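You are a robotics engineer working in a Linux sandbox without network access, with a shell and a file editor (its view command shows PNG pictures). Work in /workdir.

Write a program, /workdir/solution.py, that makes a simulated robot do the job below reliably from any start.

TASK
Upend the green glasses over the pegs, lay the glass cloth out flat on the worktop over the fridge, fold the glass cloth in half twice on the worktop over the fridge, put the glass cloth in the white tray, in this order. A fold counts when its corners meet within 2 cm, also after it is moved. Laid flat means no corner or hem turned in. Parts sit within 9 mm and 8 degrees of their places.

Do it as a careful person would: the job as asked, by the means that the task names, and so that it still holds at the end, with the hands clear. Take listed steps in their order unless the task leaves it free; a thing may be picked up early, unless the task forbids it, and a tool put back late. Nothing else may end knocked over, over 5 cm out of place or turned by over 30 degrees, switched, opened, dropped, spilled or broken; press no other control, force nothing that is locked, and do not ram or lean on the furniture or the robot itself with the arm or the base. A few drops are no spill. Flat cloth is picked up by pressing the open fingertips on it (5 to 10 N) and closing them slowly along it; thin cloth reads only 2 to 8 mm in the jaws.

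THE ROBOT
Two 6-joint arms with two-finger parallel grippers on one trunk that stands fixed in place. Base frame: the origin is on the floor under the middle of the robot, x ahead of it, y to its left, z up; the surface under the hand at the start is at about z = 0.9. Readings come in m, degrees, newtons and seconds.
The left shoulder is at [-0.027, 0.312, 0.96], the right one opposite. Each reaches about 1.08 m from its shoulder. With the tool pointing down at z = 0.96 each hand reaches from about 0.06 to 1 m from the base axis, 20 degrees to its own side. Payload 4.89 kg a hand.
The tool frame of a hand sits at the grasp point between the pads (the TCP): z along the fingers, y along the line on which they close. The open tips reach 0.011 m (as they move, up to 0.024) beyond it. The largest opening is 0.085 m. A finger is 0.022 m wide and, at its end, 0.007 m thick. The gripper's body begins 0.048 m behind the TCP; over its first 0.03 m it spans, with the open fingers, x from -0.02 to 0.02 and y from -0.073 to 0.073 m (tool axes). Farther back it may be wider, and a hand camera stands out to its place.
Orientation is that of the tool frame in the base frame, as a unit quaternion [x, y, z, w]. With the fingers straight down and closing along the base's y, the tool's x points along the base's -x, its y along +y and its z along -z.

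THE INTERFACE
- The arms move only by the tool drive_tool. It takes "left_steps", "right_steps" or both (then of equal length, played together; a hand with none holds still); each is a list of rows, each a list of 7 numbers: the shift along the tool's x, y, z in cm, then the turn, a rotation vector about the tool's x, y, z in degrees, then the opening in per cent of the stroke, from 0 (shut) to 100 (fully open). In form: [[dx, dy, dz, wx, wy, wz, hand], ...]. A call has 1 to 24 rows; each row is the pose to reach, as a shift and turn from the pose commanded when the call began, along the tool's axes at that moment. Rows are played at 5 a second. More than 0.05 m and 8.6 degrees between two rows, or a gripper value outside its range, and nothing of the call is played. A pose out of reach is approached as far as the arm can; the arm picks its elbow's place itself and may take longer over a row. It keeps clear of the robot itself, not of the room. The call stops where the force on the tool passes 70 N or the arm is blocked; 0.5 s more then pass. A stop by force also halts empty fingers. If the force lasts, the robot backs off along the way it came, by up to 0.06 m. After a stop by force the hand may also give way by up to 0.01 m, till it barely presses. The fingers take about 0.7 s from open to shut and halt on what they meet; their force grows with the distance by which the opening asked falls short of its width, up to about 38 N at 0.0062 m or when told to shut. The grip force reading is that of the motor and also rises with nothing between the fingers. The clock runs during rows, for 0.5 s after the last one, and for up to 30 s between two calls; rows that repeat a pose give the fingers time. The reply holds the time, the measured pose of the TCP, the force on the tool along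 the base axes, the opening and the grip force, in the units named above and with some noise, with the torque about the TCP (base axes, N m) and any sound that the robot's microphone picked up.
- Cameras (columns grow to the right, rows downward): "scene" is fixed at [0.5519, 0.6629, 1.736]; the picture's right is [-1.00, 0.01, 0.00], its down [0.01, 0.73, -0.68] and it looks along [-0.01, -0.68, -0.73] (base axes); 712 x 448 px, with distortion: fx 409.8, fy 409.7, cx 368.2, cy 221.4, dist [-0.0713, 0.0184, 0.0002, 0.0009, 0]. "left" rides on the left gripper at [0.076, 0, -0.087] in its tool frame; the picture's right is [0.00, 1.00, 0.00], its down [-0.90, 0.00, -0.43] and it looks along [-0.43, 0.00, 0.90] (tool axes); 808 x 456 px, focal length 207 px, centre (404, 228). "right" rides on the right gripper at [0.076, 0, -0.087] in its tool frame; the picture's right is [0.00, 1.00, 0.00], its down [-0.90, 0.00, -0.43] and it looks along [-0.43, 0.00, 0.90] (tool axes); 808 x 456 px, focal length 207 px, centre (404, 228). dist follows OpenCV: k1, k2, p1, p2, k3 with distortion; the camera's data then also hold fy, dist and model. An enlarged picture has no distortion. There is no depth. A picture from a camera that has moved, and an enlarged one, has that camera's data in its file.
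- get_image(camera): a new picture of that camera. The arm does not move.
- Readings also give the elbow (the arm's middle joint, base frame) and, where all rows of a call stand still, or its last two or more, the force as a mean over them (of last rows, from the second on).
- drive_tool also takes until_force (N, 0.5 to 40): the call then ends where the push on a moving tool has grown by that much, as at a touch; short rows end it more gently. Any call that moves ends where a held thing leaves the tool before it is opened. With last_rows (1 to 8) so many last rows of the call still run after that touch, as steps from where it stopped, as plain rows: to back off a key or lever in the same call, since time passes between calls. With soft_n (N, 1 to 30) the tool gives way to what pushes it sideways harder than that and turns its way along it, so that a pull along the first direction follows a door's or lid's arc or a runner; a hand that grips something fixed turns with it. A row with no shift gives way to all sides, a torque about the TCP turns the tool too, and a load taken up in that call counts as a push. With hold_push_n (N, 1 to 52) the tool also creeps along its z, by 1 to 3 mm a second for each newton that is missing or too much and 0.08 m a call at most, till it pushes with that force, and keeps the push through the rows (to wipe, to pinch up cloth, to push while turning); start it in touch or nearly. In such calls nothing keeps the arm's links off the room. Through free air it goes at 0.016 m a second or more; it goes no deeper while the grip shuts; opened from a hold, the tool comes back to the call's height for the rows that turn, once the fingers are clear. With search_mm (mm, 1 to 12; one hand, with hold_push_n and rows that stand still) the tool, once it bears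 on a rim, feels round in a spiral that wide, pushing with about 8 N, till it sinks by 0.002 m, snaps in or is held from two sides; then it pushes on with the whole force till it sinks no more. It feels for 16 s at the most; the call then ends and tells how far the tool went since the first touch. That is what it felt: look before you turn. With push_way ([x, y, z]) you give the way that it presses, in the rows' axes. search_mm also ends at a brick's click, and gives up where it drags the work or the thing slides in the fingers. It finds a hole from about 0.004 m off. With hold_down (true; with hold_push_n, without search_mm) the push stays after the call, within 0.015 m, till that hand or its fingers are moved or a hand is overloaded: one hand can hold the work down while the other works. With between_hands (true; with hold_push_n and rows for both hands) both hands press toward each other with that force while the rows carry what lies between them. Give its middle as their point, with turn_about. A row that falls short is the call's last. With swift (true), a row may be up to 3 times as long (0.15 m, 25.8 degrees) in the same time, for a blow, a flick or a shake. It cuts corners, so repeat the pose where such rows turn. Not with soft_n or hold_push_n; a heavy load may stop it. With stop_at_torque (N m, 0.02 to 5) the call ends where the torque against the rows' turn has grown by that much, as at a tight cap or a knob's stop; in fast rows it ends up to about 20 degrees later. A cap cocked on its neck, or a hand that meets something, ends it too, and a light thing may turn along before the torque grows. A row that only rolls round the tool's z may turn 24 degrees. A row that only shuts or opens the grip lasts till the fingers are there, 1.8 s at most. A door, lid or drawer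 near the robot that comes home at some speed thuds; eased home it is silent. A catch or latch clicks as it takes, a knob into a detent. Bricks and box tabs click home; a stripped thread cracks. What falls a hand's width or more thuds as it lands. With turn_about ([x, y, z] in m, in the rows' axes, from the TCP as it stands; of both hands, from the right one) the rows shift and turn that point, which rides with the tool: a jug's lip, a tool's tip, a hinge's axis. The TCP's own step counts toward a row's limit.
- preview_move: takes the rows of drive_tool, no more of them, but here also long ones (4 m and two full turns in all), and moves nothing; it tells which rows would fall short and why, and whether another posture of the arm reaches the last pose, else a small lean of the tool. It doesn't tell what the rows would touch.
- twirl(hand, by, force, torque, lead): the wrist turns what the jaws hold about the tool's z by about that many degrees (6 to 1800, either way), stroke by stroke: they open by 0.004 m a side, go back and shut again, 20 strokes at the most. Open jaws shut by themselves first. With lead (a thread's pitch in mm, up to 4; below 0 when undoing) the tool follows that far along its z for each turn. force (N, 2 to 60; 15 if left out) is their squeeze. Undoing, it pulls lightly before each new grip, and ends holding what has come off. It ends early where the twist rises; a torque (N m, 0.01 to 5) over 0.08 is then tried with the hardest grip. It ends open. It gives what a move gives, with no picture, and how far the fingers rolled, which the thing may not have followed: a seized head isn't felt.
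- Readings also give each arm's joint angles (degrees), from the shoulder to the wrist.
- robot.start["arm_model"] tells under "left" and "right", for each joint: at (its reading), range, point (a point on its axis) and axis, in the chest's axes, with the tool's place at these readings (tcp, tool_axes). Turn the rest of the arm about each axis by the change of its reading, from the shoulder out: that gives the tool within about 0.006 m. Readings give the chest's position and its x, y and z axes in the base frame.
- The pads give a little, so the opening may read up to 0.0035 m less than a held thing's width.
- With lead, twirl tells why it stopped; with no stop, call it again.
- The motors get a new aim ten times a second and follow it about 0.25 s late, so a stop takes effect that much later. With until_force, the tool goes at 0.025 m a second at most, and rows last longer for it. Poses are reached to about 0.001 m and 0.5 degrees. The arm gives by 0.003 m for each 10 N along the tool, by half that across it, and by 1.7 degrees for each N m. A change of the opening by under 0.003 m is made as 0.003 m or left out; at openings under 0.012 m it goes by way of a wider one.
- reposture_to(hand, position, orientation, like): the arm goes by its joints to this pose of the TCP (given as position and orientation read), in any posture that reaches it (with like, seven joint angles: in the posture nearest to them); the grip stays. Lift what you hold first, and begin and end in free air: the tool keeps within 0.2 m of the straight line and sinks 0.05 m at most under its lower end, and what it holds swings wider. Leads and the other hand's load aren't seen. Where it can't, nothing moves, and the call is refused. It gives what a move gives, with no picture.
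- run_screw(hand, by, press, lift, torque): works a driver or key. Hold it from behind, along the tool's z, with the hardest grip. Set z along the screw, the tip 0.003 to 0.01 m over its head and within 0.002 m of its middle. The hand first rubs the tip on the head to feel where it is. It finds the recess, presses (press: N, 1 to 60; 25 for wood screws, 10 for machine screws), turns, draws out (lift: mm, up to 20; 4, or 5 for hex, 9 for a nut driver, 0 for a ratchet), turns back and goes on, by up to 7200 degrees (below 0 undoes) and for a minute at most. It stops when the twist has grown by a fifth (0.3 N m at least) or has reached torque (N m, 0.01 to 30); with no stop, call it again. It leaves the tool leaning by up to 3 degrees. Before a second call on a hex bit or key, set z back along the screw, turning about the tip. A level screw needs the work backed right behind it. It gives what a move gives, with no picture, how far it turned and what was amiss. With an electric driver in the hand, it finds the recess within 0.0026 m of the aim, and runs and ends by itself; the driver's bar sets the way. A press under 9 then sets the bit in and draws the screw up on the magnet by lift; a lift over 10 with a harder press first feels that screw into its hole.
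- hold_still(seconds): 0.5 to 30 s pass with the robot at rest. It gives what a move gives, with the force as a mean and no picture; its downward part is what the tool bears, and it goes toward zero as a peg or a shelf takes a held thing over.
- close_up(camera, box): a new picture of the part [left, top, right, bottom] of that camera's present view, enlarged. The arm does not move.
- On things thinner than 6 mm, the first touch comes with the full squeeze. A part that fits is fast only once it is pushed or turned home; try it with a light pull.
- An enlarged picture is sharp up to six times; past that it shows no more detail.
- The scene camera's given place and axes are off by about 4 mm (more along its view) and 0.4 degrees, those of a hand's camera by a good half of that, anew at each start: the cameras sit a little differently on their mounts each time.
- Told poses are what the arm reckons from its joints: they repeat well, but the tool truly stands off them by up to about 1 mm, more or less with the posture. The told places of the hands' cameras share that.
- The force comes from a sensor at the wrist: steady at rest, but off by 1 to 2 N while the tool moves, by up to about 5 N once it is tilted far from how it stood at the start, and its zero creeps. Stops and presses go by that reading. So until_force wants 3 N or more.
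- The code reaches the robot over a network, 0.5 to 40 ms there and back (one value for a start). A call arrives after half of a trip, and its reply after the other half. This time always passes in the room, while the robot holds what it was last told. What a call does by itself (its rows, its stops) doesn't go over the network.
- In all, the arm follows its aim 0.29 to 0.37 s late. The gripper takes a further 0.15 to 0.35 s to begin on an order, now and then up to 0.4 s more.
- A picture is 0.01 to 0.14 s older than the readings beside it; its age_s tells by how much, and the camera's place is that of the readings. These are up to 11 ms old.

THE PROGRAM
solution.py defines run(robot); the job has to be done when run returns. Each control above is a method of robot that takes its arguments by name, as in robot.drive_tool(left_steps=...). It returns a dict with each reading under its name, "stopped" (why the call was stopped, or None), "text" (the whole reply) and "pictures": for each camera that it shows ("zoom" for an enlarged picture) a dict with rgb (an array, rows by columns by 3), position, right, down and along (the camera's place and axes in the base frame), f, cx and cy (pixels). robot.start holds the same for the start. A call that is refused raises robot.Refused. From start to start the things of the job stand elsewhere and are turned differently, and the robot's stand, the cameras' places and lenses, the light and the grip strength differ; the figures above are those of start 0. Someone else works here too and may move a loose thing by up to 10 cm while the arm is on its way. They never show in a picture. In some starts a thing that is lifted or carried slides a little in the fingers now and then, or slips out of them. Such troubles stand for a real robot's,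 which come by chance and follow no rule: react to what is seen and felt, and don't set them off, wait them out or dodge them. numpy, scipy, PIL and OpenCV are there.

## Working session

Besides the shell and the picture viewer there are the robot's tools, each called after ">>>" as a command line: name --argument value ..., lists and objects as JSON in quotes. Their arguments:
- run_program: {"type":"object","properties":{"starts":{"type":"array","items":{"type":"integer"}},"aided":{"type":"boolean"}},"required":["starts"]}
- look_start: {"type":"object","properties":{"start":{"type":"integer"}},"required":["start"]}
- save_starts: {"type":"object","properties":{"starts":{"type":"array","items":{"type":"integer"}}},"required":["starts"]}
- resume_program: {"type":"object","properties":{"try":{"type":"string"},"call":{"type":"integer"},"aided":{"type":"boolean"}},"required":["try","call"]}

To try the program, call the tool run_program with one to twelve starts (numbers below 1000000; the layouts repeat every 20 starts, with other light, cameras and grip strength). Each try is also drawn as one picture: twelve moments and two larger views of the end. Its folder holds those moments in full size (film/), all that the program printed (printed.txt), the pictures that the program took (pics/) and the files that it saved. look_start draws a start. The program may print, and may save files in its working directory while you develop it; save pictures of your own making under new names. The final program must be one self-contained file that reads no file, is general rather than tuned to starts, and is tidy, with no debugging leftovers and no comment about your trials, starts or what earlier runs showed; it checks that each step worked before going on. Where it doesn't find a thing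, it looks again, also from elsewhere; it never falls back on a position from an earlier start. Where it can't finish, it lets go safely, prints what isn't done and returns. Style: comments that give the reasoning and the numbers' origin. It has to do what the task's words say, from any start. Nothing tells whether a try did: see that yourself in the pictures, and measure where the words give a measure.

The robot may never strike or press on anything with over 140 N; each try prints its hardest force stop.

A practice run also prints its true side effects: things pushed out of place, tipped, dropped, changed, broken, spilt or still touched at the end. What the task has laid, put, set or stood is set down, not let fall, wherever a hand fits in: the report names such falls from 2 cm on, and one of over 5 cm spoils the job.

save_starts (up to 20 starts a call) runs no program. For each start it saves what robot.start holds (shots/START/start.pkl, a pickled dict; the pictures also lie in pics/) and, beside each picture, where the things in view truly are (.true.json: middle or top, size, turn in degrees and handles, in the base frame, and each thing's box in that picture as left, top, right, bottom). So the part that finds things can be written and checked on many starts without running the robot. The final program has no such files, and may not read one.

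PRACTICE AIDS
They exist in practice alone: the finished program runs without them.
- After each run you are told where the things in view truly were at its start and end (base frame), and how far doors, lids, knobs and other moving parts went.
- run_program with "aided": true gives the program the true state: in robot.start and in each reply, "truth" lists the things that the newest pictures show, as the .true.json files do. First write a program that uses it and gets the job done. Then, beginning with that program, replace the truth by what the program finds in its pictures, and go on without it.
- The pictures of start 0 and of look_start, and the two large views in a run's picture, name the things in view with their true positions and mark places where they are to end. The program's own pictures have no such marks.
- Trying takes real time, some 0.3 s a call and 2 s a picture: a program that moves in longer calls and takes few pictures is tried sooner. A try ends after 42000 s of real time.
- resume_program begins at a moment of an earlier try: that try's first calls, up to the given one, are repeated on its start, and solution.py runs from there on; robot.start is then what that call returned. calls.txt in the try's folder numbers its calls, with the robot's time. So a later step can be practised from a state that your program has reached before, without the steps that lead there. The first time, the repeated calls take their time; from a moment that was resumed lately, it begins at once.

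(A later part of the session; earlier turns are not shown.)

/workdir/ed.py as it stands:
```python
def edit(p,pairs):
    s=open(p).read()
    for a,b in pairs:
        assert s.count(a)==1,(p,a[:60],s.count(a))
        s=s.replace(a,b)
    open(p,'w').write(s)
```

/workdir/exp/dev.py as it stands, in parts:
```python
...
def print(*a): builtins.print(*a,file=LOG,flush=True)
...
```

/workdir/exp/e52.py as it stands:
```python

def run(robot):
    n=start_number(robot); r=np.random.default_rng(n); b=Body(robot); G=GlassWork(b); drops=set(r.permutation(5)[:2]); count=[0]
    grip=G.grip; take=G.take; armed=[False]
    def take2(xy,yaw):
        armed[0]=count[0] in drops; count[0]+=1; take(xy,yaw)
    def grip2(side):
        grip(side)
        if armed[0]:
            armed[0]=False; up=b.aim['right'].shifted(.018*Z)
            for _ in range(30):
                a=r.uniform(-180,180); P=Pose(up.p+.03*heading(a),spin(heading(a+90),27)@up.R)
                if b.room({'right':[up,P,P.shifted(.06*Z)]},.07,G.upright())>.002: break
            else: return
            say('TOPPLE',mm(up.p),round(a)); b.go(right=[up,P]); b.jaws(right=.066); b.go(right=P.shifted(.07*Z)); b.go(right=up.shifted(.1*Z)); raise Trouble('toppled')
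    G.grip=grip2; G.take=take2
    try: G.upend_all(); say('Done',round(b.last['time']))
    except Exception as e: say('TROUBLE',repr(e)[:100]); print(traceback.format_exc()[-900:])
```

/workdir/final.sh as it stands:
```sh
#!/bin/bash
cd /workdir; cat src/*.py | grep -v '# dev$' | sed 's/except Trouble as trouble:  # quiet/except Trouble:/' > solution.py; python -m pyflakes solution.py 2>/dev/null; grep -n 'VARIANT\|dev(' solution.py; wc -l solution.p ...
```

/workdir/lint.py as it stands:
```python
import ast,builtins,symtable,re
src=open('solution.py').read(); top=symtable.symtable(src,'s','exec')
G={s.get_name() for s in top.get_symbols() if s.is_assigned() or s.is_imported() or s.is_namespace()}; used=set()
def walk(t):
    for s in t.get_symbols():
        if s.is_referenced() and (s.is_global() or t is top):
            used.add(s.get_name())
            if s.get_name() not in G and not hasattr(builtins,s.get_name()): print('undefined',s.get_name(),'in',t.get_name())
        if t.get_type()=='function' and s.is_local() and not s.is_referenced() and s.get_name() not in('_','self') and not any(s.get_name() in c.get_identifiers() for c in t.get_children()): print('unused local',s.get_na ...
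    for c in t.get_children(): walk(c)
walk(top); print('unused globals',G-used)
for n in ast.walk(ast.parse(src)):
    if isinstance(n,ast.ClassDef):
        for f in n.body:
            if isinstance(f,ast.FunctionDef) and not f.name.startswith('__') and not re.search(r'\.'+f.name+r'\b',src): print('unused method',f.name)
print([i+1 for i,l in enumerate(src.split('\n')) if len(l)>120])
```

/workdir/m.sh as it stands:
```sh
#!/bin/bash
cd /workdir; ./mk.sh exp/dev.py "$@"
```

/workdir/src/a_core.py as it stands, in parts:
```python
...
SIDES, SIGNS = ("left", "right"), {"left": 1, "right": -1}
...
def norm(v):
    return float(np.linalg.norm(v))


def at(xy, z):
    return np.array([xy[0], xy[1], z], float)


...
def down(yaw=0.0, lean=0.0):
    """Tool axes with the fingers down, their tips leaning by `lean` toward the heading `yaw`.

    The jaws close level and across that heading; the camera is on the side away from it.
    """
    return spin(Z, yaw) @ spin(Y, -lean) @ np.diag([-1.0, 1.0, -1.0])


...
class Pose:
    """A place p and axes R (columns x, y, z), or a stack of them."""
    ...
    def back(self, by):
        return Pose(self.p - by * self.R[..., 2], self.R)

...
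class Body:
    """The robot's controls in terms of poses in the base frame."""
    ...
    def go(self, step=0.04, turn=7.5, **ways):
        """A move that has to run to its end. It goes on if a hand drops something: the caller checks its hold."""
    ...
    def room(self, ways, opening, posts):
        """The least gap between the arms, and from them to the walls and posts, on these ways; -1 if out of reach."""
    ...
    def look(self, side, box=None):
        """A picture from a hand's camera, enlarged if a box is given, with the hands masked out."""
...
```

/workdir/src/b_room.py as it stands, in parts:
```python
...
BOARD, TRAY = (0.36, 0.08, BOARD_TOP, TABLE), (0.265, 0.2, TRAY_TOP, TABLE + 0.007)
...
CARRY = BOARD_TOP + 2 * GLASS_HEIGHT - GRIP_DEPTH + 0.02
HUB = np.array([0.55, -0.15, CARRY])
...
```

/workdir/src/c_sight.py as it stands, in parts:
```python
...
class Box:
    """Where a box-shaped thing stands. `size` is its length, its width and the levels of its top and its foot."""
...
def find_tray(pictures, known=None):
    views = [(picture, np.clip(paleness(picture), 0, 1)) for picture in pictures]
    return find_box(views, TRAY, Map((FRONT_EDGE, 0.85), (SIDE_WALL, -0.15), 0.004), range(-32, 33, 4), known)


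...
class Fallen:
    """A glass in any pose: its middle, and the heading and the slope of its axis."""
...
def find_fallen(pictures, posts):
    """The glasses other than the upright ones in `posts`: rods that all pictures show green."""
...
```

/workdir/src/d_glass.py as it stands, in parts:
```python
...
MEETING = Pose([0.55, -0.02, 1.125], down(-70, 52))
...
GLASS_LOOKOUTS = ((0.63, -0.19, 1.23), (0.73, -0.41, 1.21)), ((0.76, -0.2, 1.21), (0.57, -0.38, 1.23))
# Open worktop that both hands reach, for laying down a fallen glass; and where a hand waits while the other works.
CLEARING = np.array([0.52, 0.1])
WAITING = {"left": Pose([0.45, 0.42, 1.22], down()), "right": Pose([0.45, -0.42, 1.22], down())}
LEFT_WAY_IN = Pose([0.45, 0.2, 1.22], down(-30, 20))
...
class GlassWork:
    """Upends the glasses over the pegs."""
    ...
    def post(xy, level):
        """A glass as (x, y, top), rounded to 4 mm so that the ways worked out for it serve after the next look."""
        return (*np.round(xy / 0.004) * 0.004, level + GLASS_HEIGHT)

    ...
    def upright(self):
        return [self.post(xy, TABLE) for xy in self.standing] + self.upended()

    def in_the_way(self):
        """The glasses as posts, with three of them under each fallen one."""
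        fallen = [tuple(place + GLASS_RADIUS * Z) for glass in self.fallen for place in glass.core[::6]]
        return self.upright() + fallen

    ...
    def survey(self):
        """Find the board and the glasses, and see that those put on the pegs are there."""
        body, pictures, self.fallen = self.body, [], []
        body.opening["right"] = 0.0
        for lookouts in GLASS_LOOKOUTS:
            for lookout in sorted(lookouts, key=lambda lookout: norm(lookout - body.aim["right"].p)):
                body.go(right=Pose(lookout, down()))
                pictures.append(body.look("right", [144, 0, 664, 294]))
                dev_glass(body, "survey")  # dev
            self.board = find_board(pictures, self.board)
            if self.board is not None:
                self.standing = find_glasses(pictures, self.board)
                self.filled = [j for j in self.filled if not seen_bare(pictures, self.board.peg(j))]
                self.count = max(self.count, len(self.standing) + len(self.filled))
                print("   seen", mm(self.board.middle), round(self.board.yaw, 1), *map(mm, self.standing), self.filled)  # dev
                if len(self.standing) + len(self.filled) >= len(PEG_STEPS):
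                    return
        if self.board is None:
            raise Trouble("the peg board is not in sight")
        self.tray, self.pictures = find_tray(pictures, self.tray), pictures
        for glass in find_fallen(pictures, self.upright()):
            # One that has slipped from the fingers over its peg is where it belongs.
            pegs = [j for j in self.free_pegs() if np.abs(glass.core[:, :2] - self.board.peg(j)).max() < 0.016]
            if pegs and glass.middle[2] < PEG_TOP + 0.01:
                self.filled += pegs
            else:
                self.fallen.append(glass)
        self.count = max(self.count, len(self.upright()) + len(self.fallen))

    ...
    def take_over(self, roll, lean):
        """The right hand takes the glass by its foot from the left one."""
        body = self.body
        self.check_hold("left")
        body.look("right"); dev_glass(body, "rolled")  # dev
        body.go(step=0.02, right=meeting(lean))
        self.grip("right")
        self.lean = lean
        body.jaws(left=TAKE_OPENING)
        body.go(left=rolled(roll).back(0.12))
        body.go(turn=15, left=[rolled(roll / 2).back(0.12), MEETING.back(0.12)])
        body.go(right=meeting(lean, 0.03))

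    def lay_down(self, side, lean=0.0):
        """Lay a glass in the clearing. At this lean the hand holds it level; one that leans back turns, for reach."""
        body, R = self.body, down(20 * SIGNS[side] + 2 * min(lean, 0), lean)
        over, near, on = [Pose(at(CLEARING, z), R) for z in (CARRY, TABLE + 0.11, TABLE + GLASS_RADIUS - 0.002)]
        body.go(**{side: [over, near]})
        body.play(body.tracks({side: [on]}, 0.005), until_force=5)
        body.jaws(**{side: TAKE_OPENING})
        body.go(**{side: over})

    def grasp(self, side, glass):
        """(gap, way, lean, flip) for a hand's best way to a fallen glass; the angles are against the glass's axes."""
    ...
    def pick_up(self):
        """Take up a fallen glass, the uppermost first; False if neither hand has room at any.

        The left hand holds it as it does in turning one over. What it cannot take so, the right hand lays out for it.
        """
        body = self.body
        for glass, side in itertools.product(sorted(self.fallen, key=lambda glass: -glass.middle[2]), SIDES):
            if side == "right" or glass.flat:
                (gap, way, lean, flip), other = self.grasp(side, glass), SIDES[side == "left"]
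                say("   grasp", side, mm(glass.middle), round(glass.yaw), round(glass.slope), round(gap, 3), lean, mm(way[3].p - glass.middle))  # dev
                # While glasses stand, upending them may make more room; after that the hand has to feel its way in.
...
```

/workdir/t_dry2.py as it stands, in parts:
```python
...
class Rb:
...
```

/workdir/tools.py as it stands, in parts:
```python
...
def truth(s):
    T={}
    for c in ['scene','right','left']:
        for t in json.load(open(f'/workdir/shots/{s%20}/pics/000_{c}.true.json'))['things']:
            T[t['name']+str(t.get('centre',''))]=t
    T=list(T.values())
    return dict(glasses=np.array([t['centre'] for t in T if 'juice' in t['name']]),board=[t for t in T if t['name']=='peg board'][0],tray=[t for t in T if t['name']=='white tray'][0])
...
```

View /workdir/v/a.png

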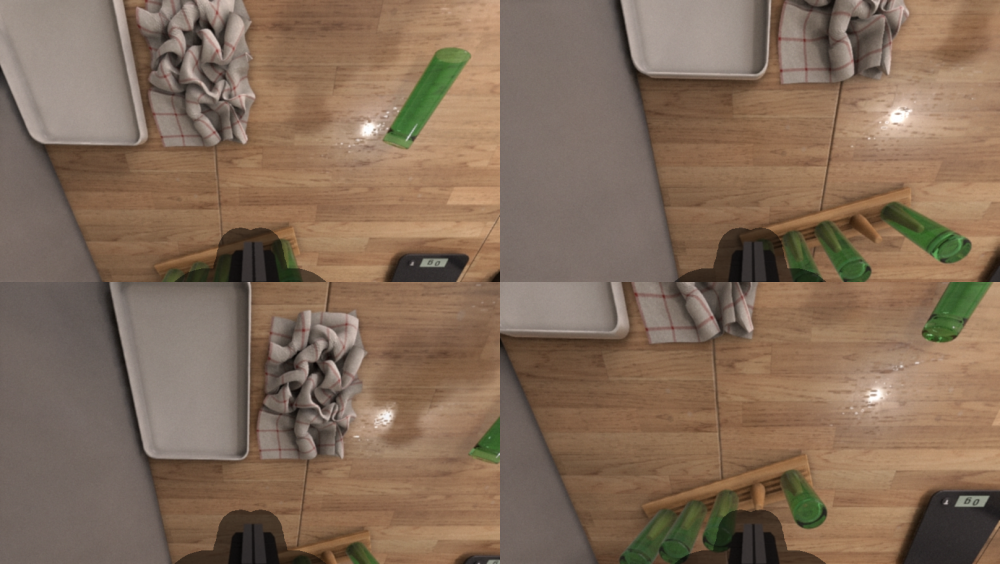

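```bash
cd /workdir && python - <<'E'
from ed import edit
edit('src/d_glass.py',[
('''# Open worktop that both hands reach, for laying down a fallen glass; and where a hand waits while the other works.
CLEARING = np.array([0.52, 0.1])
''','''# From these two the left hand's camera sees the open worktop, where a fallen glass may roll.
SEARCH_LOOKOUTS = (0.56, 0.27, 1.25), (0.62, 0.1, 1.25)
GLASS_BOX = [144, 0, 664, 294]
# Open worktop that both hands reach, for laying down a fallen glass; and where a hand waits while the other works.
CLEARINGS = np.array([(0.52, 0.08), (0.66, 0.14), (0.48, 0.2)])
'''),
('''pictures.append(body.look("right", [144, 0, 664, 294]))''','''pictures.append(body.look("right", GLASS_BOX))'''),
('''        self.tray, self.pictures = find_tray(pictures, self.tray), pictures
        for glass in find_fallen(pictures, self.upright()):
''','''        self.search(pictures)

    def search(self, pictures):
        """Find the glasses that neither stand nor are known to be on a peg, with the left hand's camera as well."""
        body = self.body
        self.tray, self.pictures = find_tray(pictures, self.tray), pictures
        body.go(left=LEFT_WAY_IN)
        for lookout in SEARCH_LOOKOUTS:
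            body.go(left=Pose(lookout, down()))
            pictures.append(body.look("left", GLASS_BOX))
        body.go(left=[LEFT_WAY_IN, MEETING.back(0.12)])
        for glass in find_fallen(pictures, self.upright()):
'''),
('''        """Lay a glass in the clearing. At this lean the hand holds it level; one that leans back turns, for reach."""
        body, R = self.body, down(20 * SIGNS[side] + 2 * min(lean, 0), lean)
        over, near, on = [Pose(at(CLEARING, z), R) for z in''','''        """Lay a glass in a clearing. At this lean the hand holds it level; one that leans back turns, for reach."""
        body, R = self.body, down(20 * SIGNS[side] + 2 * min(lean, 0), lean)
        place = max(CLEARINGS, key=lambda xy: min([0.13] + [norm(xy - post[:2]) for post in self.in_the_way()]))
        over, near, on = [Pose(at(place, z), R) for z in'''),
('''        """Take up a fallen glass, the uppermost first; False if neither hand has room at any.
''','''        """Take up a fallen glass, the uppermost or else the leftmost first; False if neither hand has room at any.
'''),
('''        body = self.body
        for glass, side in itertools.product(sorted(self.fallen, key=lambda glass: -glass.middle[2]), SIDES):
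''','''        body, order = self.body, sorted(self.fallen, key=lambda glass: tuple(-glass.middle[::-1]))
        for glass, side in itertools.product(order, SIDES):
'''),
])
E
cat t_fc.py; grep -n "CLEARING" src/*.py t_f?.py
```

```text
# reachability of lying glasses
from t_dry2 import *
import builtins,time
from multiprocessing import Pool
ns['say']=ns['print']=ns['dev_glass']=lambda *a:None
def one(k):
    r=np.random.default_rng(k); T=truth(k%20); R=Rb(); B=R.B=Body(R); G=GlassWork(B)
    B.go(left=[LEFT_WAY_IN, MEETING.back(0.12)]); B.go(right=Pose(GLASS_LOOKOUTS[1][1],down()))
    G.board=Box(BOARD,*T['board']['centre'][:2],T['board']['yaw']); G.tray=Box(TRAY,*T['tray']['centre'][:2],T['tray']['yaw'])
    G.filled=list(r.permutation(5)[:4]); xy=np.array(T['glasses'][r.integers(5)][:2]) if not isinstance(T['glasses'][0],dict) else np.array(T['glasses'][r.integers(5)]['centre'][:2])
    yaw=r.uniform(-180,180); xy=xy+r.normal(0,.012,2)-heading(yaw)[:2]*r.uniform(0,.04)
    last=None
    for slope in range(90,-1,-3):
        g=Fallen(0,0,0,yaw,slope); g=Fallen(*(at(xy,TABLE)+.024*heading(yaw)+.07*g.axis+.024*g.back),yaw,slope); b=(g.core[None,1:-1],np.full(11,.024))
        gap=min([wall_gap(b)[0],G.board.gap(b)[0],G.tray.gap(b)[0]]+[post_gap(b,np.array(p),p[2])[0] for p in G.upright()]+[post_gap(b,G.board.peg(j),PEG_TOP,.013)[0] for j in G.free_pegs()])
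        if gap<0: break
        last=g
    if last is None or last.slope>68: return None
    G.fallen=[last]; t=time.process_time(); gap,way,lean,flip=G.grasp('right',last); t=time.process_time()-t
    return k,ns['mm'](last.middle),round(yaw),last.slope,round(gap*1000),lean,round(t,1),round(B.room({'right':[B.aim['right'],*way],'left':[WAITING['left']]},.064,[]),3)
if __name__=='__main__':
    out=[o for o in Pool(4).map(one,range(240)) if o]
    builtins.print(len(out),np.percentile([o[4] for o in out],[5,10,25,50]),max(o[6] for o in out))
    for o in out:
        if o[4]<4 or o[7]<.003: builtins.print(*o)
    R=Rb(); B=R.B=Body(R); G=GlassWork(B); B.go(left=WAITING['left'])
    for lean in (-45,0,45):
        B.go(right=Pose(HUB,down(-20))); R_=down(-20+2*min(lean,0),lean); builtins.print(lean,B.room({'right':[Pose(at(CLEARING,z),R_) for z in (CARRY,.922)]},.05,[])); G.lay_down('right',lean)
src/d_glass.py:16:CLEARINGS = np.array([(0.52, 0.08), (0.66, 0.14), (0.48, 0.2)])
src/d_glass.py:172:        place = max(CLEARINGS, key=lambda xy: min([0.13] + [norm(xy - post[:2]) for post in self.in_the_way()]))
t_fc.py:28:        B.go(right=Pose(HUB,down(-20))); R_=down(-20+2*min(lean,0),lean); builtins.print(lean,B.room({'right':[Pose(at(CLEARING,z),R_) for z in (CARRY,.922)]},.05,[])); G.lay_down('right',lean)
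```

```bash
cd /workdir && ./final.sh; cat > t_fe.py <<'E'
from t_dry2 import *
import builtins
ns['say']=ns['print']=ns['dev_glass']=lambda *a:None
T=truth(0)
for C in CLEARINGS:
  for lean in (-45,-15,0,45):
    R=Rb(); B=R.B=Body(R); G=GlassWork(B); B.go(left=WAITING['left'])
    G.board=Box(BOARD,*T['board']['centre'][:2],T['board']['yaw']); G.tray=Box(TRAY,*T['tray']['centre'][:2],T['tray']['yaw'])
    B.go(right=Pose(HUB,down(-20))); yaw=-20+2*min(lean,0); R_=down(yaw,lean); a=B.room({'right':[Pose(at(C,z),R_) for z in (CARRY,.922)]},.05,[])
    B.go(right=Pose(GLASS_LOOKOUTS[1][0],down())); b=B.room({'left':[LEFT_WAY_IN]+[Pose(l,down()) for l in SEARCH_LOOKOUTS]+[LEFT_WAY_IN,MEETING.back(.12)]},.074,[])
    B.go(left=[LEFT_WAY_IN,MEETING.back(.12)]); g=Fallen(*C,.924,yaw,0); G.fallen=[g]
    builtins.print(C,lean,round(a,3),round(b,3),round(G.grasp('left',g)[0],3))
E
python t_fe.py
```

```text
2035 solution.py
[0.52 0.08] -45 0.124 0.144 0.007
[0.52 0.08] -15 0.141 0.144 0.007
[0.52 0.08] 0 0.14 0.144 0.007
[0.52 0.08] 45 0.133 0.144 0.007
[0.66 0.14] -45 0.14 0.144 0.007
[0.66 0.14] -15 -1.0 0.144 0.007
[0.66 0.14] 0 -1.0 0.144 0.007
[0.66 0.14] 45 0.104 0.144 0.007
[0.48 0.2 ] -45 0.134 0.144 0.007
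[0.48 0.2 ] -15 0.085 0.144 0.007
[0.48 0.2 ] 0 0.089 0.144 0.007
[0.48 0.2 ] 45 0.049 0.144 0.007
```

```bash
cd /workdir && python - <<'E'
from ed import edit
edit('src/d_glass.py',[("(0.52, 0.08), (0.66, 0.14), (0.48, 0.2)])","(0.52, 0.08), (0.48, 0.2), (0.5, -0.02)])")])
E
./final.sh; python t_fe.py; ./m.sh exp/e52.py
```

```text
2035 solution.py
[0.52 0.08] -45 0.124 0.144 0.007
[0.52 0.08] -15 0.141 0.144 0.007
[0.52 0.08] 0 0.14 0.144 0.007
[0.52 0.08] 45 0.133 0.144 0.007
[0.48 0.2 ] -45 0.134 0.144 0.007
[0.48 0.2 ] -15 0.085 0.144 0.007
[0.48 0.2 ] 0 0.089 0.144 0.007
[0.48 0.2 ] 45 0.049 0.144 0.007
[ 0.5  -0.02] -45 0.101 0.144 0.007
[ 0.5  -0.02] -15 0.132 0.144 0.007
[ 0.5  -0.02] 0 0.131 0.144 0.007
[ 0.5  -0.02] 45 0.121 0.144 0.007
```

>>> run_program --starts '[1040,1041,1042,1043,1044,1045,1046,1047,1051,1054,1056,1058]' --aided true

```text
start 1040: the program ran to its end; ended at 470 s after 242 calls; force stops 0; side effects: none; picture: runs/082_start1040/film.png
truly, at the start (base frame, m): peg board middle [0.861, -0.254, 0.947], turned -72.0 degrees; green juice glass middle [0.638, -0.128, 0.97], turned -93.0 degrees; green juice glass middle [0.671, -0.285, 0.97], turned -112.0 degrees; green juice glass middle [0.689, -0.37, 0.97], turned -83.0 degrees; green juice glass middle [0.68, -0.442, 0.97], turned -90.0 degrees; green juice glass middle [0.675, -0.522, 0.97], turned -99.0 degrees; glass cloth middle [0.473, -0.271, 0.916], its own corners [[0.364, -0.347, 0.901], [0.594, -0.361, 0.903], [0.588, -0.199, 0.901], [0.357, -0.215, 0.901]], 28% lying open; worktop over the fridge top [0.57, 0.06, 0.9], turned -90.0 degrees; cloth tray top [0.454, -0.483, 0.904], turned -1.0 degrees; white tray middle [0.454, -0.483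, 0.915], turned -1.0 degrees
truly, at the end (base frame, m): peg board middle [0.86, -0.254, 0.947], turned -72.0 degrees; green juice glass middle [0.906, -0.385, 0.986], turned -87.0 degrees; green juice glass middle [0.862, -0.25, 0.986], turned -179.0 degrees; green juice glass middle [0.842, -0.184, 0.986], turned -174.0 degrees; green juice glass middle [0.884, -0.316, 0.986], turned 119.0 degrees; green juice glass middle [0.821, -0.116, 0.986], turned 80.0 degrees; glass cloth middle [0.473, -0.271, 0.916], its own corners [[0.364, -0.347, 0.901], [0.594, -0.361, 0.903], [0.588, -0.199, 0.901], [0.357, -0.215, 0.901]], 28% lying open; worktop over the fridge top [0.57, 0.06, 0.9], turned -90.0 degrees; small wine glass middle [0.62, 0.495, 0.976], turned -90.0 degrees; white tray middle [0.454, -0.483, 0.915], turned -1.0 degrees; teaspoon middle [0.65, 0.415, 0.907], turned -4.0 degrees; kitchen scale tare button middle [0.864, 0.205, 0.919], slid to -0.0 (shut 0.0, open 0.002)
truly, parts that move: kitchen scale tare button slides from 0 (shut) to 2 (open) mm: -0 at the start, -0 to -0 on the way, -0 at the end; fridge wall switch turns from 0 (shut) to 14 (open) degrees: -0 at the start, -0 to -0 on the way, -0 at the end
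TOPPLE (676,-520,1042) 66
glass: toppled
   grasp left (692,-454,924) 80 0 -0.1 0.0 (0,0,2)
   grasp right (692,-454,924) 80 0 0.007 -15.0 (-4,-22,11)
   grasp left (536,66,924) 131 0 0.007 0.0 (0,0,2)
TOPPLE (693,-354,1042) 119
glass: toppled
Done 470

start 1041: the program ran to its end; ended at 480 s after 243 calls; force stops 0; side effects: none; picture: runs/082_start1041/film.png
truly, at the start (base frame, m): peg board middle [0.844, -0.355, 0.947], turned -86.0 degrees; green juice glass middle [0.727, -0.176, 0.97], turned -108.0 degrees; green juice glass middle [0.656, -0.282, 0.97], turned -66.0 degrees; green juice glass middle [0.716, -0.363, 0.97], turned -56.0 degrees; green juice glass middle [0.658, -0.448, 0.97], turned -85.0 degrees; green juice glass middle [0.699, -0.54, 0.97], turned -74.0 degrees; glass cloth middle [0.473, -0.271, 0.916], its own corners [[0.364, -0.347, 0.901], [0.594, -0.361, 0.903], [0.588, -0.199, 0.901], [0.357, -0.215, 0.901]], 28% lying open; worktop over the fridge top [0.57, 0.06, 0.9], turned -90.0 degrees; cloth tray top [0.477, -0.482, 0.904], turned 2.0 degrees; white tray middle [0.477, -0.482, 0.915], turned 2.0 degrees
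truly, at the end (base frame, m): peg board middle [0.845, -0.355, 0.947], turned -85.0 degrees; green juice glass middle [0.833, -0.218, 0.986], turned -146.0 degrees; green juice glass middle [0.85, -0.426, 0.986], turned 175.0 degrees; green juice glass middle [0.84, -0.284, 0.986], turned 9.0 degrees; green juice glass middle [0.856, -0.493, 0.986], turned 175.0 degrees; green juice glass middle [0.846, -0.356, 0.986], turned 97.0 degrees; glass cloth middle [0.473, -0.271, 0.916], its own corners [[0.364, -0.347, 0.901], [0.594, -0.361, 0.903], [0.588, -0.199, 0.901], [0.357, -0.215, 0.901]], 28% lying open; worktop over the fridge top [0.57, 0.06, 0.9], turned -90.0 degrees; cloth tray top [0.477, -0.482, 0.904], turned 2.0 degrees; small wine glass middle [0.62, 0.495, 0.976], turned -90.0 degrees; teaspoon middle [0.65, 0.415, 0.907], turned -4.0 degrees; kitchen scale tare button middle [0.864, 0.205, 0.919], slid to -0.0 (shut 0.0, open 0.002)
truly, parts that move: fridge wall switch turns from 0 (shut) to 14 (open) degrees: -0 at the start, -0 to -0 on the way, -0 at the end; kitchen scale tare button slides from 0 (shut) to 2 (open) mm: -0 at the start, -0 to -0 on the way, -0 at the end
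TOPPLE (716,-362,1040) -20
glass: toppled
   grasp right (781,-369,932) 340 8 0.007 0.0 (-23,9,-2)
   grasp left (495,79,924) 160 0 0.007 0.0 (0,0,2)
TOPPLE (657,-448,1042) 59
glass: toppled
Done 480

start 1042: the program ran to its end; ended at 618 s after 318 calls; force stops 0; side effects: none; picture: runs/082_start1042/film.png
truly, at the start (base frame, m): peg board middle [0.879, -0.278, 0.947], turned -88.0 degrees; green juice glass middle [0.625, -0.199, 0.97], turned -111.0 degrees; green juice glass middle [0.644, -0.282, 0.97], turned -70.0 degrees; green juice glass middle [0.738, -0.367, 0.97], turned -104.0 degrees; green juice glass middle [0.681, -0.446, 0.97], turned -92.0 degrees; green juice glass middle [0.687, -0.52, 0.97], turned -72.0 degrees; glass cloth middle [0.473, -0.271, 0.916], its own corners [[0.364, -0.347, 0.901], [0.594, -0.361, 0.903], [0.588, -0.199, 0.901], [0.357, -0.215, 0.901]], 28% lying open; worktop over the fridge top [0.57, 0.06, 0.9], turned -90.0 degrees; cloth tray top [0.485, -0.486, 0.904], turned 4.0 degrees; white tray middle [0.485, -0.486, 0.915], turned 4.0 degrees
truly, at the end (base frame, m): peg board middle [0.879, -0.278, 0.947], turned -88.0 degrees; green juice glass middle [0.877, -0.143, 0.986], turned -110.0 degrees; green juice glass middle [0.877, -0.213, 0.986], turned -23.0 degrees; green juice glass middle [0.883, -0.423, 0.986], turned -96.0 degrees; green juice glass middle [0.88, -0.283, 0.986], turned 104.0 degrees; green juice glass middle [0.88, -0.353, 0.986], turned 132.0 degrees; glass cloth middle [0.474, -0.271, 0.916], its own corners [[0.364, -0.347, 0.901], [0.595, -0.361, 0.903], [0.593, -0.197, 0.901], [0.357, -0.215, 0.901]], 29% lying open; worktop over the fridge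 top [0.57, 0.06, 0.9], turned -90.0 degrees; cloth tray top [0.485, -0.486, 0.904], turned 4.0 degrees; small wine glass middle [0.62, 0.495, 0.976], turned -90.0 degrees; teaspoon middle [0.65, 0.415, 0.907], turned -4.0 degrees; kitchen scale tare button middle [0.864, 0.205, 0.919], slid to -0.0 (shut 0.0, open 0.002)
truly, parts that move: kitchen scale tare button slides from 0 (shut) to 2 (open) mm: -0 at the start, -0 to -0 on the way, -0 at the end; fridge wall switch turns from 0 (shut) to 14 (open) degrees: -0 at the start, -0 to -0 on the way, -0 at the end
TOPPLE (624,-201,1042) 27
glass: toppled
TOPPLE (679,-448,1041) 89
glass: toppled
   grasp left (641,-383,924) 105 0 -0.1 0.0 (0,0,2)
   grasp right (641,-383,924) 105 0 0.007 -15.0 (-14,45,10)
glass: the right hand holds no glass
   grasp left (643,-381,924) 108 0 -0.1 0.0 (0,0,2)
   grasp right (643,-381,924) 108 0 0.007 -15.0 (-17,44,10)
glass: the right hand holds no glass
   grasp left (621,-345,924) 301 0 -0.1 0.0 (0,0,2)
   grasp right (621,-345,924) 301 0 0.005 15.0 (1,-2,11)
   grasp left (519,63,924) 160 0 0.007 0.0 (0,0,2)
glass: the right hand holds no glass
Done 618

start 1043: the program ran to its end; ended at 503 s after 260 calls; force stops 0; side effects: none; picture: runs/082_start1043/film.png
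truly, at the start (base frame, m): peg board middle [0.872, -0.247, 0.947], turned -78.0 degrees; green juice glass middle [0.712, -0.091, 0.97], turned -89.0 degrees; green juice glass middle [0.641, -0.271, 0.97], turned -94.0 degrees; green juice glass middle [0.694, -0.336, 0.97], turned -87.0 degrees; green juice glass middle [0.719, -0.447, 0.97], turned -81.0 degrees; green juice glass middle [0.706, -0.533, 0.97], turned -79.0 degrees; glass cloth middle [0.473, -0.271, 0.916], its own corners [[0.364, -0.347, 0.901], [0.594, -0.361, 0.903], [0.588, -0.199, 0.901], [0.357, -0.215, 0.901]], 28% lying open; worktop over the fridge top [0.57, 0.06, 0.9], turned -90.0 degrees; cloth tray top [0.494, -0.49, 0.904], turned -1.0 degrees; white tray middle [0.494, -0.49, 0.915], turned -1.0 degrees
truly, at the end (base frame, m): peg board middle [0.872, -0.247, 0.947], turned -78.0 degrees; green juice glass middle [0.889, -0.318, 0.986], turned -146.0 degrees; green juice glass middle [0.848, -0.111, 0.986], turned -131.0 degrees; green juice glass middle [0.873, -0.247, 0.986], turned 164.0 degrees; green juice glass middle [0.903, -0.386, 0.986], turned -168.0 degrees; green juice glass middle [0.863, -0.181, 0.986], turned 46.0 degrees; glass cloth middle [0.473, -0.271, 0.916], its own corners [[0.364, -0.347, 0.901], [0.594, -0.361, 0.903], [0.588, -0.199, 0.901], [0.357, -0.215, 0.901]], 28% lying open; worktop over the fridge top [0.57, 0.06, 0.9], turned -90.0 degrees; cloth tray top [0.494, -0.49, 0.904], turned -1.0 degrees; white tray middle [0.494, -0.49, 0.915], turned -1.0 degrees; small wine glass middle [0.62, 0.495, 0.976], turned -90.0 degrees; teaspoon middle [0.65, 0.415, 0.907], turned -4.0 degrees; kitchen scale tare button middle [0.864, 0.205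, 0.919], slid to -0.0 (shut 0.0, open 0.002)
truly, parts that move: kitchen scale tare button slides from 0 (shut) to 2 (open) mm: -0 at the start, -0 to -0 on the way, -0 at the end; fridge wall switch turns from 0 (shut) to 14 (open) degrees: -0 at the start, -0 to -0 on the way, -0 at the end
TOPPLE (706,-535,1042) 132
glass: toppled
   grasp left (834,-396,924) 112 0 -0.1 0.0 (0,0,2)
   grasp right (834,-396,924) 112 0 0.007 0.0 (-11,22,11)
   grasp left (546,68,924) 159 0 0.007 0.0 (0,0,2)
glass: the right hand holds no glass
TOPPLE (694,-338,1041) 32
glass: toppled
Done 503

start 1044: the program ran to its end; ended at 480 s after 243 calls; force stops 0; side effects: none; picture: runs/082_start1044/film.png
truly, at the start (base frame, m): peg board middle [0.8, -0.303, 0.947], turned -80.0 degrees; green juice glass middle [0.633, -0.139, 0.97], turned -89.0 degrees; green juice glass middle [0.636, -0.252, 0.97], turned -70.0 degrees; green juice glass middle [0.644, -0.331, 0.97], turned -106.0 degrees; green juice glass middle [0.671, -0.432, 0.97], turned -98.0 degrees; green juice glass middle [0.706, -0.538, 0.97], turned -93.0 degrees; glass cloth middle [0.473, -0.271, 0.916], its own corners [[0.364, -0.347, 0.901], [0.594, -0.36, 0.903], [0.588, -0.198, 0.901], [0.357, -0.215, 0.901]], 28% lying open; worktop over the fridge top [0.57, 0.06, 0.9], turned -90.0 degrees; cloth tray top [0.488, -0.484, 0.904], turned 3.0 degrees; white tray middle [0.488, -0.484, 0.915], turned 3.0 degrees
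truly, at the end (base frame, m): peg board middle [0.8, -0.303, 0.947], turned -80.0 degrees; green juice glass middle [0.807, -0.374, 0.986], turned -90.0 degrees; green juice glass middle [0.784, -0.237, 0.986], turned 45.0 degrees; green juice glass middle [0.82, -0.441, 0.986], turned -155.0 degrees; green juice glass middle [0.771, -0.166, 0.986], turned 169.0 degrees; green juice glass middle [0.795, -0.303, 0.986], turned 114.0 degrees; glass cloth middle [0.473, -0.271, 0.916], its own corners [[0.364, -0.347, 0.901], [0.594, -0.36, 0.903], [0.592, -0.198, 0.901], [0.357, -0.215, 0.901]], 28% lying open; worktop over the fridge top [0.57, 0.06, 0.9], turned -90.0 degrees; cloth tray top [0.488, -0.484, 0.904], turned 3.0 degrees; small wine glass middle [0.62, 0.495, 0.976], turned -90.0 degrees; teaspoon middle [0.65, 0.415, 0.907], turned -4.0 degrees; kitchen scale tare button middle [0.864, 0.205, 0.919], slid to -0.0 (shut 0.0, open 0.002)
truly, parts that move: fridge wall switch turns from 0 (shut) to 14 (open) degrees: -0 at the start, -0 to -0 on the way, -0 at the end; kitchen scale tare button slides from 0 (shut) to 2 (open) mm: -0 at the start, -0 to -0 on the way, -0 at the end
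TOPPLE (632,-250,1041) 153
glass: toppled
   grasp left (599,-176,924) 136 0 -0.1 0.0 (0,0,2)
   grasp right (599,-176,924) 136 0 0.007 15.0 (38,-36,11)
   grasp left (565,61,924) 158 0 0.007 0.0 (0,0,2)
TOPPLE (640,-332,1042) 101
glass: toppled
Done 480

start 1045: the program ran to its end; ended at 384 s after 208 calls; force stops 0; side effects: none; picture: runs/082_start1045/film.png
truly, at the start (base frame, m): peg board middle [0.778, -0.285, 0.947], turned -85.0 degrees; green juice glass middle [0.666, -0.119, 0.97], turned -74.0 degrees; green juice glass middle [0.677, -0.292, 0.97], turned -89.0 degrees; green juice glass middle [0.66, -0.365, 0.97], turned -89.0 degrees; green juice glass middle [0.667, -0.444, 0.97], turned -97.0 degrees; green juice glass middle [0.699, -0.557, 0.97], turned -88.0 degrees; glass cloth middle [0.473, -0.271, 0.916], its own corners [[0.364, -0.347, 0.901], [0.594, -0.361, 0.903], [0.588, -0.199, 0.901], [0.357, -0.215, 0.901]], 28% lying open; worktop over the fridge top [0.57, 0.06, 0.9], turned -90.0 degrees; cloth tray top [0.481, -0.485, 0.904], turned 0.0 degrees; white tray middle [0.481, -0.485, 0.915], turned 0.0 degrees
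truly, at the end (base frame, m): peg board middle [0.778, -0.285, 0.947], turned -85.0 degrees; green juice glass middle [0.761, -0.147, 0.986], turned -104.0 degrees; green juice glass middle [0.773, -0.288, 0.986], turned -91.0 degrees; green juice glass middle [0.784, -0.425, 0.986], turned -51.0 degrees; green juice glass middle [0.778, -0.354, 0.986], turned 144.0 degrees; green juice glass middle [0.767, -0.214, 0.986], turned 98.0 degrees; glass cloth middle [0.473, -0.271, 0.916], its own corners [[0.364, -0.347, 0.901], [0.594, -0.361, 0.903], [0.588, -0.199, 0.901], [0.357, -0.215, 0.901]], 28% lying open; worktop over the fridge top [0.57, 0.06, 0.9], turned -90.0 degrees; cloth tray top [0.481, -0.485, 0.904], turned 0.0 degrees; small wine glass middle [0.62, 0.495, 0.976], turned -90.0 degrees; white tray middle [0.481, -0.485, 0.915], turned 0.0 degrees; teaspoon middle [0.65, 0.415, 0.907], turned -4.0 degrees; kitchen scale tare button middle [0.864, 0.205, 0.919], slid to -0.0 (shut 0.0, open 0.002)
truly, parts that move: kitchen scale tare button slides from 0 (shut) to 2 (open) mm: -0 at the start, -0 to -0 on the way, -0 at the end; fridge wall switch turns from 0 (shut) to 14 (open) degrees: -0 at the start, -0 to -0 on the way, -0 at the end
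TOPPLE (661,-120,1041) 79
glass: toppled
TOPPLE (662,-442,1043) 21
glass: toppled
Done 384

start 1046: the program ran to its end; ended at 584 s after 294 calls; force stops 0; side effects: none; picture: runs/082_start1046/film.png
truly, at the start (base frame, m): peg board middle [0.842, -0.25, 0.947], turned -95.0 degrees; green juice glass middle [0.573, -0.119, 0.97], turned -103.0 degrees; green juice glass middle [0.634, -0.285, 0.97], turned -99.0 degrees; green juice glass middle [0.738, -0.34, 0.97], turned -130.0 degrees; green juice glass middle [0.707, -0.425, 0.97], turned -96.0 degrees; green juice glass middle [0.741, -0.53, 0.97], turned -116.0 degrees; glass cloth middle [0.473, -0.271, 0.916], its own corners [[0.364, -0.347, 0.901], [0.594, -0.361, 0.903], [0.588, -0.199, 0.901], [0.357, -0.215, 0.901]], 28% lying open; worktop over the fridge top [0.57, 0.06, 0.9], turned -90.0 degrees; cloth tray top [0.48, -0.478, 0.904], turned 2.0 degrees; white tray middle [0.48, -0.478, 0.915], turned 2.0 degrees
truly, at the end (base frame, m): peg board middle [0.842, -0.25, 0.947], turned -95.0 degrees; green juice glass middle [0.825, -0.39, 0.986], turned -75.0 degrees; green juice glass middle [0.842, -0.18, 0.986], turned -22.0 degrees; green juice glass middle [0.848, -0.112, 0.986], turned 6.0 degrees; green juice glass middle [0.832, -0.32, 0.986], turned -103.0 degrees; green juice glass middle [0.837, -0.253, 0.986], turned -66.0 degrees; glass cloth middle [0.473, -0.271, 0.916], its own corners [[0.364, -0.347, 0.901], [0.594, -0.361, 0.903], [0.588, -0.199, 0.901], [0.357, -0.215, 0.901]], 28% lying open; worktop over the fridge top [0.57, 0.06, 0.9], turned -90.0 degrees; cloth tray top [0.48, -0.478, 0.904], turned 2.0 degrees; small wine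 glass middle [0.62, 0.495, 0.976], turned -90.0 degrees; teaspoon middle [0.65, 0.415, 0.907], turned -4.0 degrees; kitchen scale tare button middle [0.864, 0.205, 0.919], slid to -0.0 (shut 0.0, open 0.002)
truly, parts that move: kitchen scale tare button slides from 0 (shut) to 2 (open) mm: -0 at the start, -0 to -0 on the way, -0 at the end; fridge wall switch turns from 0 (shut) to 14 (open) degrees: -0 at the start, -0 to -0 on the way, -0 at the end
glass: the right hand holds no glass
TOPPLE (706,-422,1041) 56
glass: toppled
   grasp left (700,-322,924) 47 0 -0.1 0.0 (0,0,2)
   grasp right (700,-322,924) 47 0 0.007 -15.0 (19,20,11)
   grasp left (507,102,924) 131 0 0.007 0.0 (0,0,2)
TOPPLE (569,-118,1042) -11
glass: toppled
   grasp left (646,-122,924) -5 0 -0.1 0.0 (0,0,2)
   grasp right (646,-122,924) -5 0 0.007 0.0 (0,0,2)
   grasp left (525,80,924) 160 0 0.007 0.0 (0,0,2)
Done 584

start 1047: the program ran to its end; ended at 382 s after 208 calls; force stops 0; side effects: none; picture: runs/082_start1047/film.png
truly, at the start (base frame, m): peg board middle [0.789, -0.341, 0.947], turned -89.0 degrees; green juice glass middle [0.657, -0.084, 0.97], turned -127.0 degrees; green juice glass middle [0.692, -0.269, 0.97], turned -107.0 degrees; green juice glass middle [0.696, -0.351, 0.97], turned -88.0 degrees; green juice glass middle [0.704, -0.444, 0.97], turned -85.0 degrees; green juice glass middle [0.676, -0.528, 0.97], turned -77.0 degrees; glass cloth middle [0.473, -0.271, 0.916], its own corners [[0.364, -0.347, 0.901], [0.594, -0.361, 0.903], [0.588, -0.199, 0.901], [0.357, -0.215, 0.901]], 28% lying open; worktop over the fridge top [0.57, 0.06, 0.9], turned -90.0 degrees; cloth tray top [0.496, -0.486, 0.904], turned 0.0 degrees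; white tray middle [0.496, -0.486, 0.915], turned 0.0 degrees
truly, at the end (base frame, m): peg board middle [0.789, -0.341, 0.947], turned -89.0 degrees; green juice glass middle [0.789, -0.414, 0.986], turned -137.0 degrees; green juice glass middle [0.785, -0.2, 0.986], turned -73.0 degrees; green juice glass middle [0.793, -0.48, 0.986], turned -114.0 degrees; green juice glass middle [0.789, -0.34, 0.986], turned -165.0 degrees; green juice glass middle [0.788, -0.268, 0.986], turned 108.0 degrees; glass cloth middle [0.473, -0.271, 0.916], its own corners [[0.364, -0.347, 0.901], [0.594, -0.361, 0.903], [0.588, -0.199, 0.901], [0.357, -0.215, 0.901]], 28% lying open; worktop over the fridge top [0.57, 0.06, 0.9], turned -90.0 degrees; cloth tray top [0.496, -0.486, 0.904], turned 0.0 degrees; small wine glass middle [0.62, 0.495, 0.976], turned -90.0 degrees; teaspoon middle [0.65, 0.415, 0.907], turned -4.0 degrees; kitchen scale tare button middle [0.864, 0.205, 0.919], slid to -0.0 (shut 0.0, open 0.002)
truly, parts that move: kitchen scale tare button slides from 0 (shut) to 2 (open) mm: -0 at the start, -0 to -0 on the way, -0 at the end; fridge wall switch turns from 0 (shut) to 14 (open) degrees: -0 at the start, -0 to -0 on the way, -0 at the end
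TOPPLE (696,-350,1041) 26
glass: toppled
TOPPLE (655,-85,1041) 102
glass: toppled
Done 382

start 1051: the program ran to its end; ended at 493 s after 260 calls; force stops 0; side effects: none; picture: runs/082_start1051/film.png
truly, at the start (base frame, m): peg board middle [0.834, -0.344, 0.947], turned -92.0 degrees; green juice glass middle [0.662, -0.16, 0.97], turned -101.0 degrees; green juice glass middle [0.689, -0.271, 0.97], turned -104.0 degrees; green juice glass middle [0.657, -0.339, 0.97], turned -89.0 degrees; green juice glass middle [0.727, -0.347, 0.97], turned -86.0 degrees; green juice glass middle [0.73, -0.499, 0.97], turned -121.0 degrees; glass cloth middle [0.473, -0.271, 0.916], its own corners [[0.364, -0.347, 0.901], [0.594, -0.361, 0.903], [0.588, -0.199, 0.901], [0.357, -0.215, 0.901]], 28% lying open; worktop over the fridge top [0.57, 0.06, 0.9], turned -90.0 degrees; cloth tray top [0.491, -0.494, 0.904], turned -2.0 degrees; white tray middle [0.491, -0.494, 0.915], turned -2.0 degrees
truly, at the end (base frame, m): peg board middle [0.834, -0.344, 0.947], turned -92.0 degrees; green juice glass middle [0.833, -0.343, 0.986], turned 4.0 degrees; green juice glass middle [0.825, -0.484, 0.986], turned 168.0 degrees; green juice glass middle [0.838, -0.273, 0.986], turned -2.0 degrees; green juice glass middle [0.84, -0.206, 0.986], turned -108.0 degrees; green juice glass middle [0.829, -0.417, 0.986], turned 138.0 degrees; glass cloth middle [0.473, -0.271, 0.916], its own corners [[0.364, -0.347, 0.901], [0.594, -0.361, 0.903], [0.588, -0.199, 0.901], [0.357, -0.215, 0.901]], 28% lying open; worktop over the fridge top [0.57, 0.06, 0.9], turned -90.0 degrees; cloth tray top [0.491, -0.494, 0.904], turned -2.0 degrees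; small wine glass middle [0.62, 0.495, 0.976], turned -90.0 degrees; teaspoon middle [0.65, 0.415, 0.907], turned -4.0 degrees; kitchen scale tare button middle [0.864, 0.205, 0.919], slid to -0.0 (shut 0.0, open 0.002)
truly, parts that move: kitchen scale tare button slides from 0 (shut) to 2 (open) mm: -0 at the start, -0 to -0 on the way, -0 at the end; fridge wall switch turns from 0 (shut) to 14 (open) degrees: -0 at the start, -0 to -0 on the way, -0 at the end
TOPPLE (690,-272,1042) -110
glass: toppled
glass: the right hand holds no glass
TOPPLE (728,-504,1041) 78
glass: toppled
   grasp left (684,-440,924) 112 0 -0.1 0.0 (0,0,2)
   grasp right (684,-440,924) 112 0 0.007 15.0 (-1,3,11)
   grasp left (523,80,924) 160 0 0.007 0.0 (0,0,2)
Done 493

start 1054: the program ran to its end; ended at 391 s after 208 calls; force stops 0; side effects: none; picture: runs/082_start1054/film.png
truly, at the start (base frame, m): peg board middle [0.769, -0.394, 0.947], turned -92.0 degrees; green juice glass middle [0.618, -0.175, 0.97], turned -90.0 degrees; green juice glass middle [0.683, -0.269, 0.97], turned -84.0 degrees; green juice glass middle [0.673, -0.343, 0.97], turned -80.0 degrees; green juice glass middle [0.68, -0.437, 0.97], turned -91.0 degrees; green juice glass middle [0.675, -0.551, 0.97], turned -102.0 degrees; glass cloth middle [0.473, -0.271, 0.916], its own corners [[0.364, -0.347, 0.901], [0.594, -0.361, 0.903], [0.588, -0.199, 0.901], [0.357, -0.215, 0.901]], 28% lying open; worktop over the fridge top [0.57, 0.06, 0.9], turned -90.0 degrees; cloth tray top [0.49, -0.488, 0.904], turned 3.0 degrees; white tray middle [0.49, -0.488, 0.915], turned 3.0 degrees
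truly, at the end (base frame, m): peg board middle [0.769, -0.394, 0.947], turned -92.0 degrees; green juice glass middle [0.767, -0.398, 0.986], turned -93.0 degrees; green juice glass middle [0.772, -0.328, 0.986], turned -16.0 degrees; green juice glass middle [0.766, -0.466, 0.986], turned -134.0 degrees; green juice glass middle [0.774, -0.257, 0.986], turned -136.0 degrees; green juice glass middle [0.764, -0.536, 0.986], turned 113.0 degrees; glass cloth middle [0.473, -0.271, 0.916], its own corners [[0.364, -0.347, 0.901], [0.594, -0.361, 0.903], [0.588, -0.199, 0.901], [0.357, -0.215, 0.901]], 28% lying open; worktop over the fridge top [0.57, 0.06, 0.9], turned -90.0 degrees; cloth tray top [0.49, -0.488, 0.904], turned 3.0 degrees; small wine glass middle [0.62, 0.495, 0.976], turned -90.0 degrees; teaspoon middle [0.65, 0.415, 0.907], turned -4.0 degrees; kitchen scale tare button middle [0.864, 0.205, 0.919], slid to -0.0 (shut 0.0, open 0.002)
truly, parts that move: kitchen scale tare button slides from 0 (shut) to 2 (open) mm: -0 at the start, -0 to -0 on the way, -0 at the end; fridge wall switch turns from 0 (shut) to 14 (open) degrees: -0 at the start, -0 to -0 on the way, -0 at the end
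TOPPLE (675,-345,1042) -37
glass: toppled
TOPPLE (618,-177,1040) -123
glass: toppled
Done 391

start 1056: the program ran to its end; ended at 535 s after 274 calls; force stops 0; side effects: none; picture: runs/082_start1056/film.png
truly, at the start (base frame, m): peg board middle [0.807, -0.375, 0.947], turned -86.0 degrees; green juice glass middle [0.65, -0.182, 0.97], turned -96.0 degrees; green juice glass middle [0.664, -0.256, 0.97], turned -93.0 degrees; green juice glass middle [0.689, -0.348, 0.97], turned -69.0 degrees; green juice glass middle [0.679, -0.447, 0.97], turned -98.0 degrees; green juice glass middle [0.675, -0.534, 0.97], turned -64.0 degrees; glass cloth middle [0.473, -0.271, 0.916], its own corners [[0.364, -0.347, 0.901], [0.594, -0.361, 0.903], [0.588, -0.199, 0.901], [0.357, -0.215, 0.901]], 28% lying open; worktop over the fridge top [0.57, 0.06, 0.9], turned -90.0 degrees; cloth tray top [0.448, -0.496, 0.904], turned 0.0 degrees; white tray middle [0.448, -0.496, 0.915], turned 0.0 degrees
truly, at the end (base frame, m): peg board middle [0.806, -0.375, 0.947], turned -87.0 degrees; green juice glass middle [0.803, -0.377, 0.986], turned -160.0 degrees; green juice glass middle [0.809, -0.514, 0.986], turned 143.0 degrees; green juice glass middle [0.794, -0.235, 0.986], turned -44.0 degrees; green juice glass middle [0.806, -0.443, 0.986], turned 154.0 degrees; green juice glass middle [0.798, -0.304, 0.986], turned -4.0 degrees; glass cloth middle [0.473, -0.271, 0.916], its own corners [[0.364, -0.347, 0.901], [0.594, -0.361, 0.903], [0.588, -0.199, 0.901], [0.357, -0.215, 0.901]], 28% lying open; worktop over the fridge top [0.57, 0.06, 0.9], turned -90.0 degrees; cloth tray top [0.448, -0.496, 0.904], turned 0.0 degrees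; small wine glass middle [0.62, 0.495, 0.976], turned -90.0 degrees; teaspoon middle [0.65, 0.415, 0.907], turned -4.0 degrees
truly, parts that move: kitchen scale tare button slides from 0 (shut) to 2 (open) mm: -0 at the start, -0 to -0 on the way, -0 at the end; fridge wall switch turns from 0 (shut) to 14 (open) degrees: -0 at the start, -0 to -0 on the way, -0 at the end
TOPPLE (686,-348,1041) 30
glass: toppled
   grasp right (725,-355,931) 22 6 0.007 0.0 (-23,-9,-1)
   grasp left (543,73,924) 160 0 0.007 0.0 (0,0,2)
TOPPLE (672,-532,1042) 88
glass: toppled
   grasp left (664,-458,924) 91 0 -0.1 0.0 (0,0,2)
   grasp right (664,-458,924) 91 0 0.007 15.0 (-0,3,11)
   grasp left (519,79,924) 160 0 0.007 0.0 (0,0,2)
Done 536

start 1058: the program ran to its end; ended at 458 s after 241 calls; force stops 0; side effects: none; picture: runs/082_start1058/film.png
truly, at the start (base frame, m): peg board middle [0.769, -0.329, 0.947], turned -91.0 degrees; green juice glass middle [0.58, -0.124, 0.97], turned -59.0 degrees; green juice glass middle [0.683, -0.271, 0.97], turned -103.0 degrees; green juice glass middle [0.687, -0.349, 0.97], turned -93.0 degrees; green juice glass middle [0.677, -0.435, 0.97], turned -100.0 degrees; green juice glass middle [0.681, -0.549, 0.97], turned -73.0 degrees; glass cloth middle [0.473, -0.271, 0.916], its own corners [[0.364, -0.347, 0.901], [0.594, -0.361, 0.903], [0.588, -0.199, 0.901], [0.357, -0.215, 0.901]], 28% lying open; worktop over the fridge top [0.57, 0.06, 0.9], turned -90.0 degrees; cloth tray top [0.482, -0.49, 0.904], turned 2.0 degrees; white tray middle [0.482, -0.49, 0.915], turned 2.0 degrees
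truly, at the end (base frame, m): peg board middle [0.769, -0.329, 0.947], turned -91.0 degrees; green juice glass middle [0.772, -0.262, 0.986], turned 142.0 degrees; green juice glass middle [0.768, -0.402, 0.986], turned -166.0 degrees; green juice glass middle [0.77, -0.33, 0.986], turned -147.0 degrees; green juice glass middle [0.771, -0.189, 0.986], turned 74.0 degrees; green juice glass middle [0.768, -0.469, 0.986], turned 113.0 degrees; glass cloth middle [0.473, -0.271, 0.916], its own corners [[0.364, -0.347, 0.901], [0.594, -0.361, 0.903], [0.588, -0.199, 0.901], [0.357, -0.215, 0.901]], 28% lying open; worktop over the fridge top [0.57, 0.06, 0.9], turned -90.0 degrees; cloth tray top [0.48, -0.49, 0.904], turned 3.0 degrees; small wine glass middle [0.62, 0.495, 0.976], turned -90.0 degrees; teaspoon middle [0.65, 0.415, 0.907], turned -4.0 degrees; kitchen scale tare button middle [0.864, 0.205, 0.919], slid to -0.0 (shut 0.0, open 0.002)
truly, parts that move: kitchen scale tare button slides from 0 (shut) to 2 (open) mm: -0 at the start, -0 to -0 on the way, -0 at the end; fridge wall switch turns from 0 (shut) to 14 (open) degrees: -0 at the start, -0 to -0 on the way, -0 at the end
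TOPPLE (676,-435,1042) 104
glass: toppled
   grasp left (650,-363,924) 121 0 -0.1 0.0 (0,0,2)
   grasp right (650,-363,924) 121 0 0.007 0.0 (13,-21,2)
   grasp left (500,90,924) 160 0 0.007 0.0 (0,0,2)
TOPPLE (683,-549,1041) -5
glass: toppled
Done 458
```

```bash
cd /workdir && ./final.sh && python lint.py | grep -v 'unused local'; rm -rf src_083; cp -r src src_083; cp solution.py final_083.py; grep -n "dev\b\|say(\|mm(" solution.py | head; awk 'length>120' solution.py | wc -l
```

```text
2035 solution.py
unused globals {'run'}
[]
0
```

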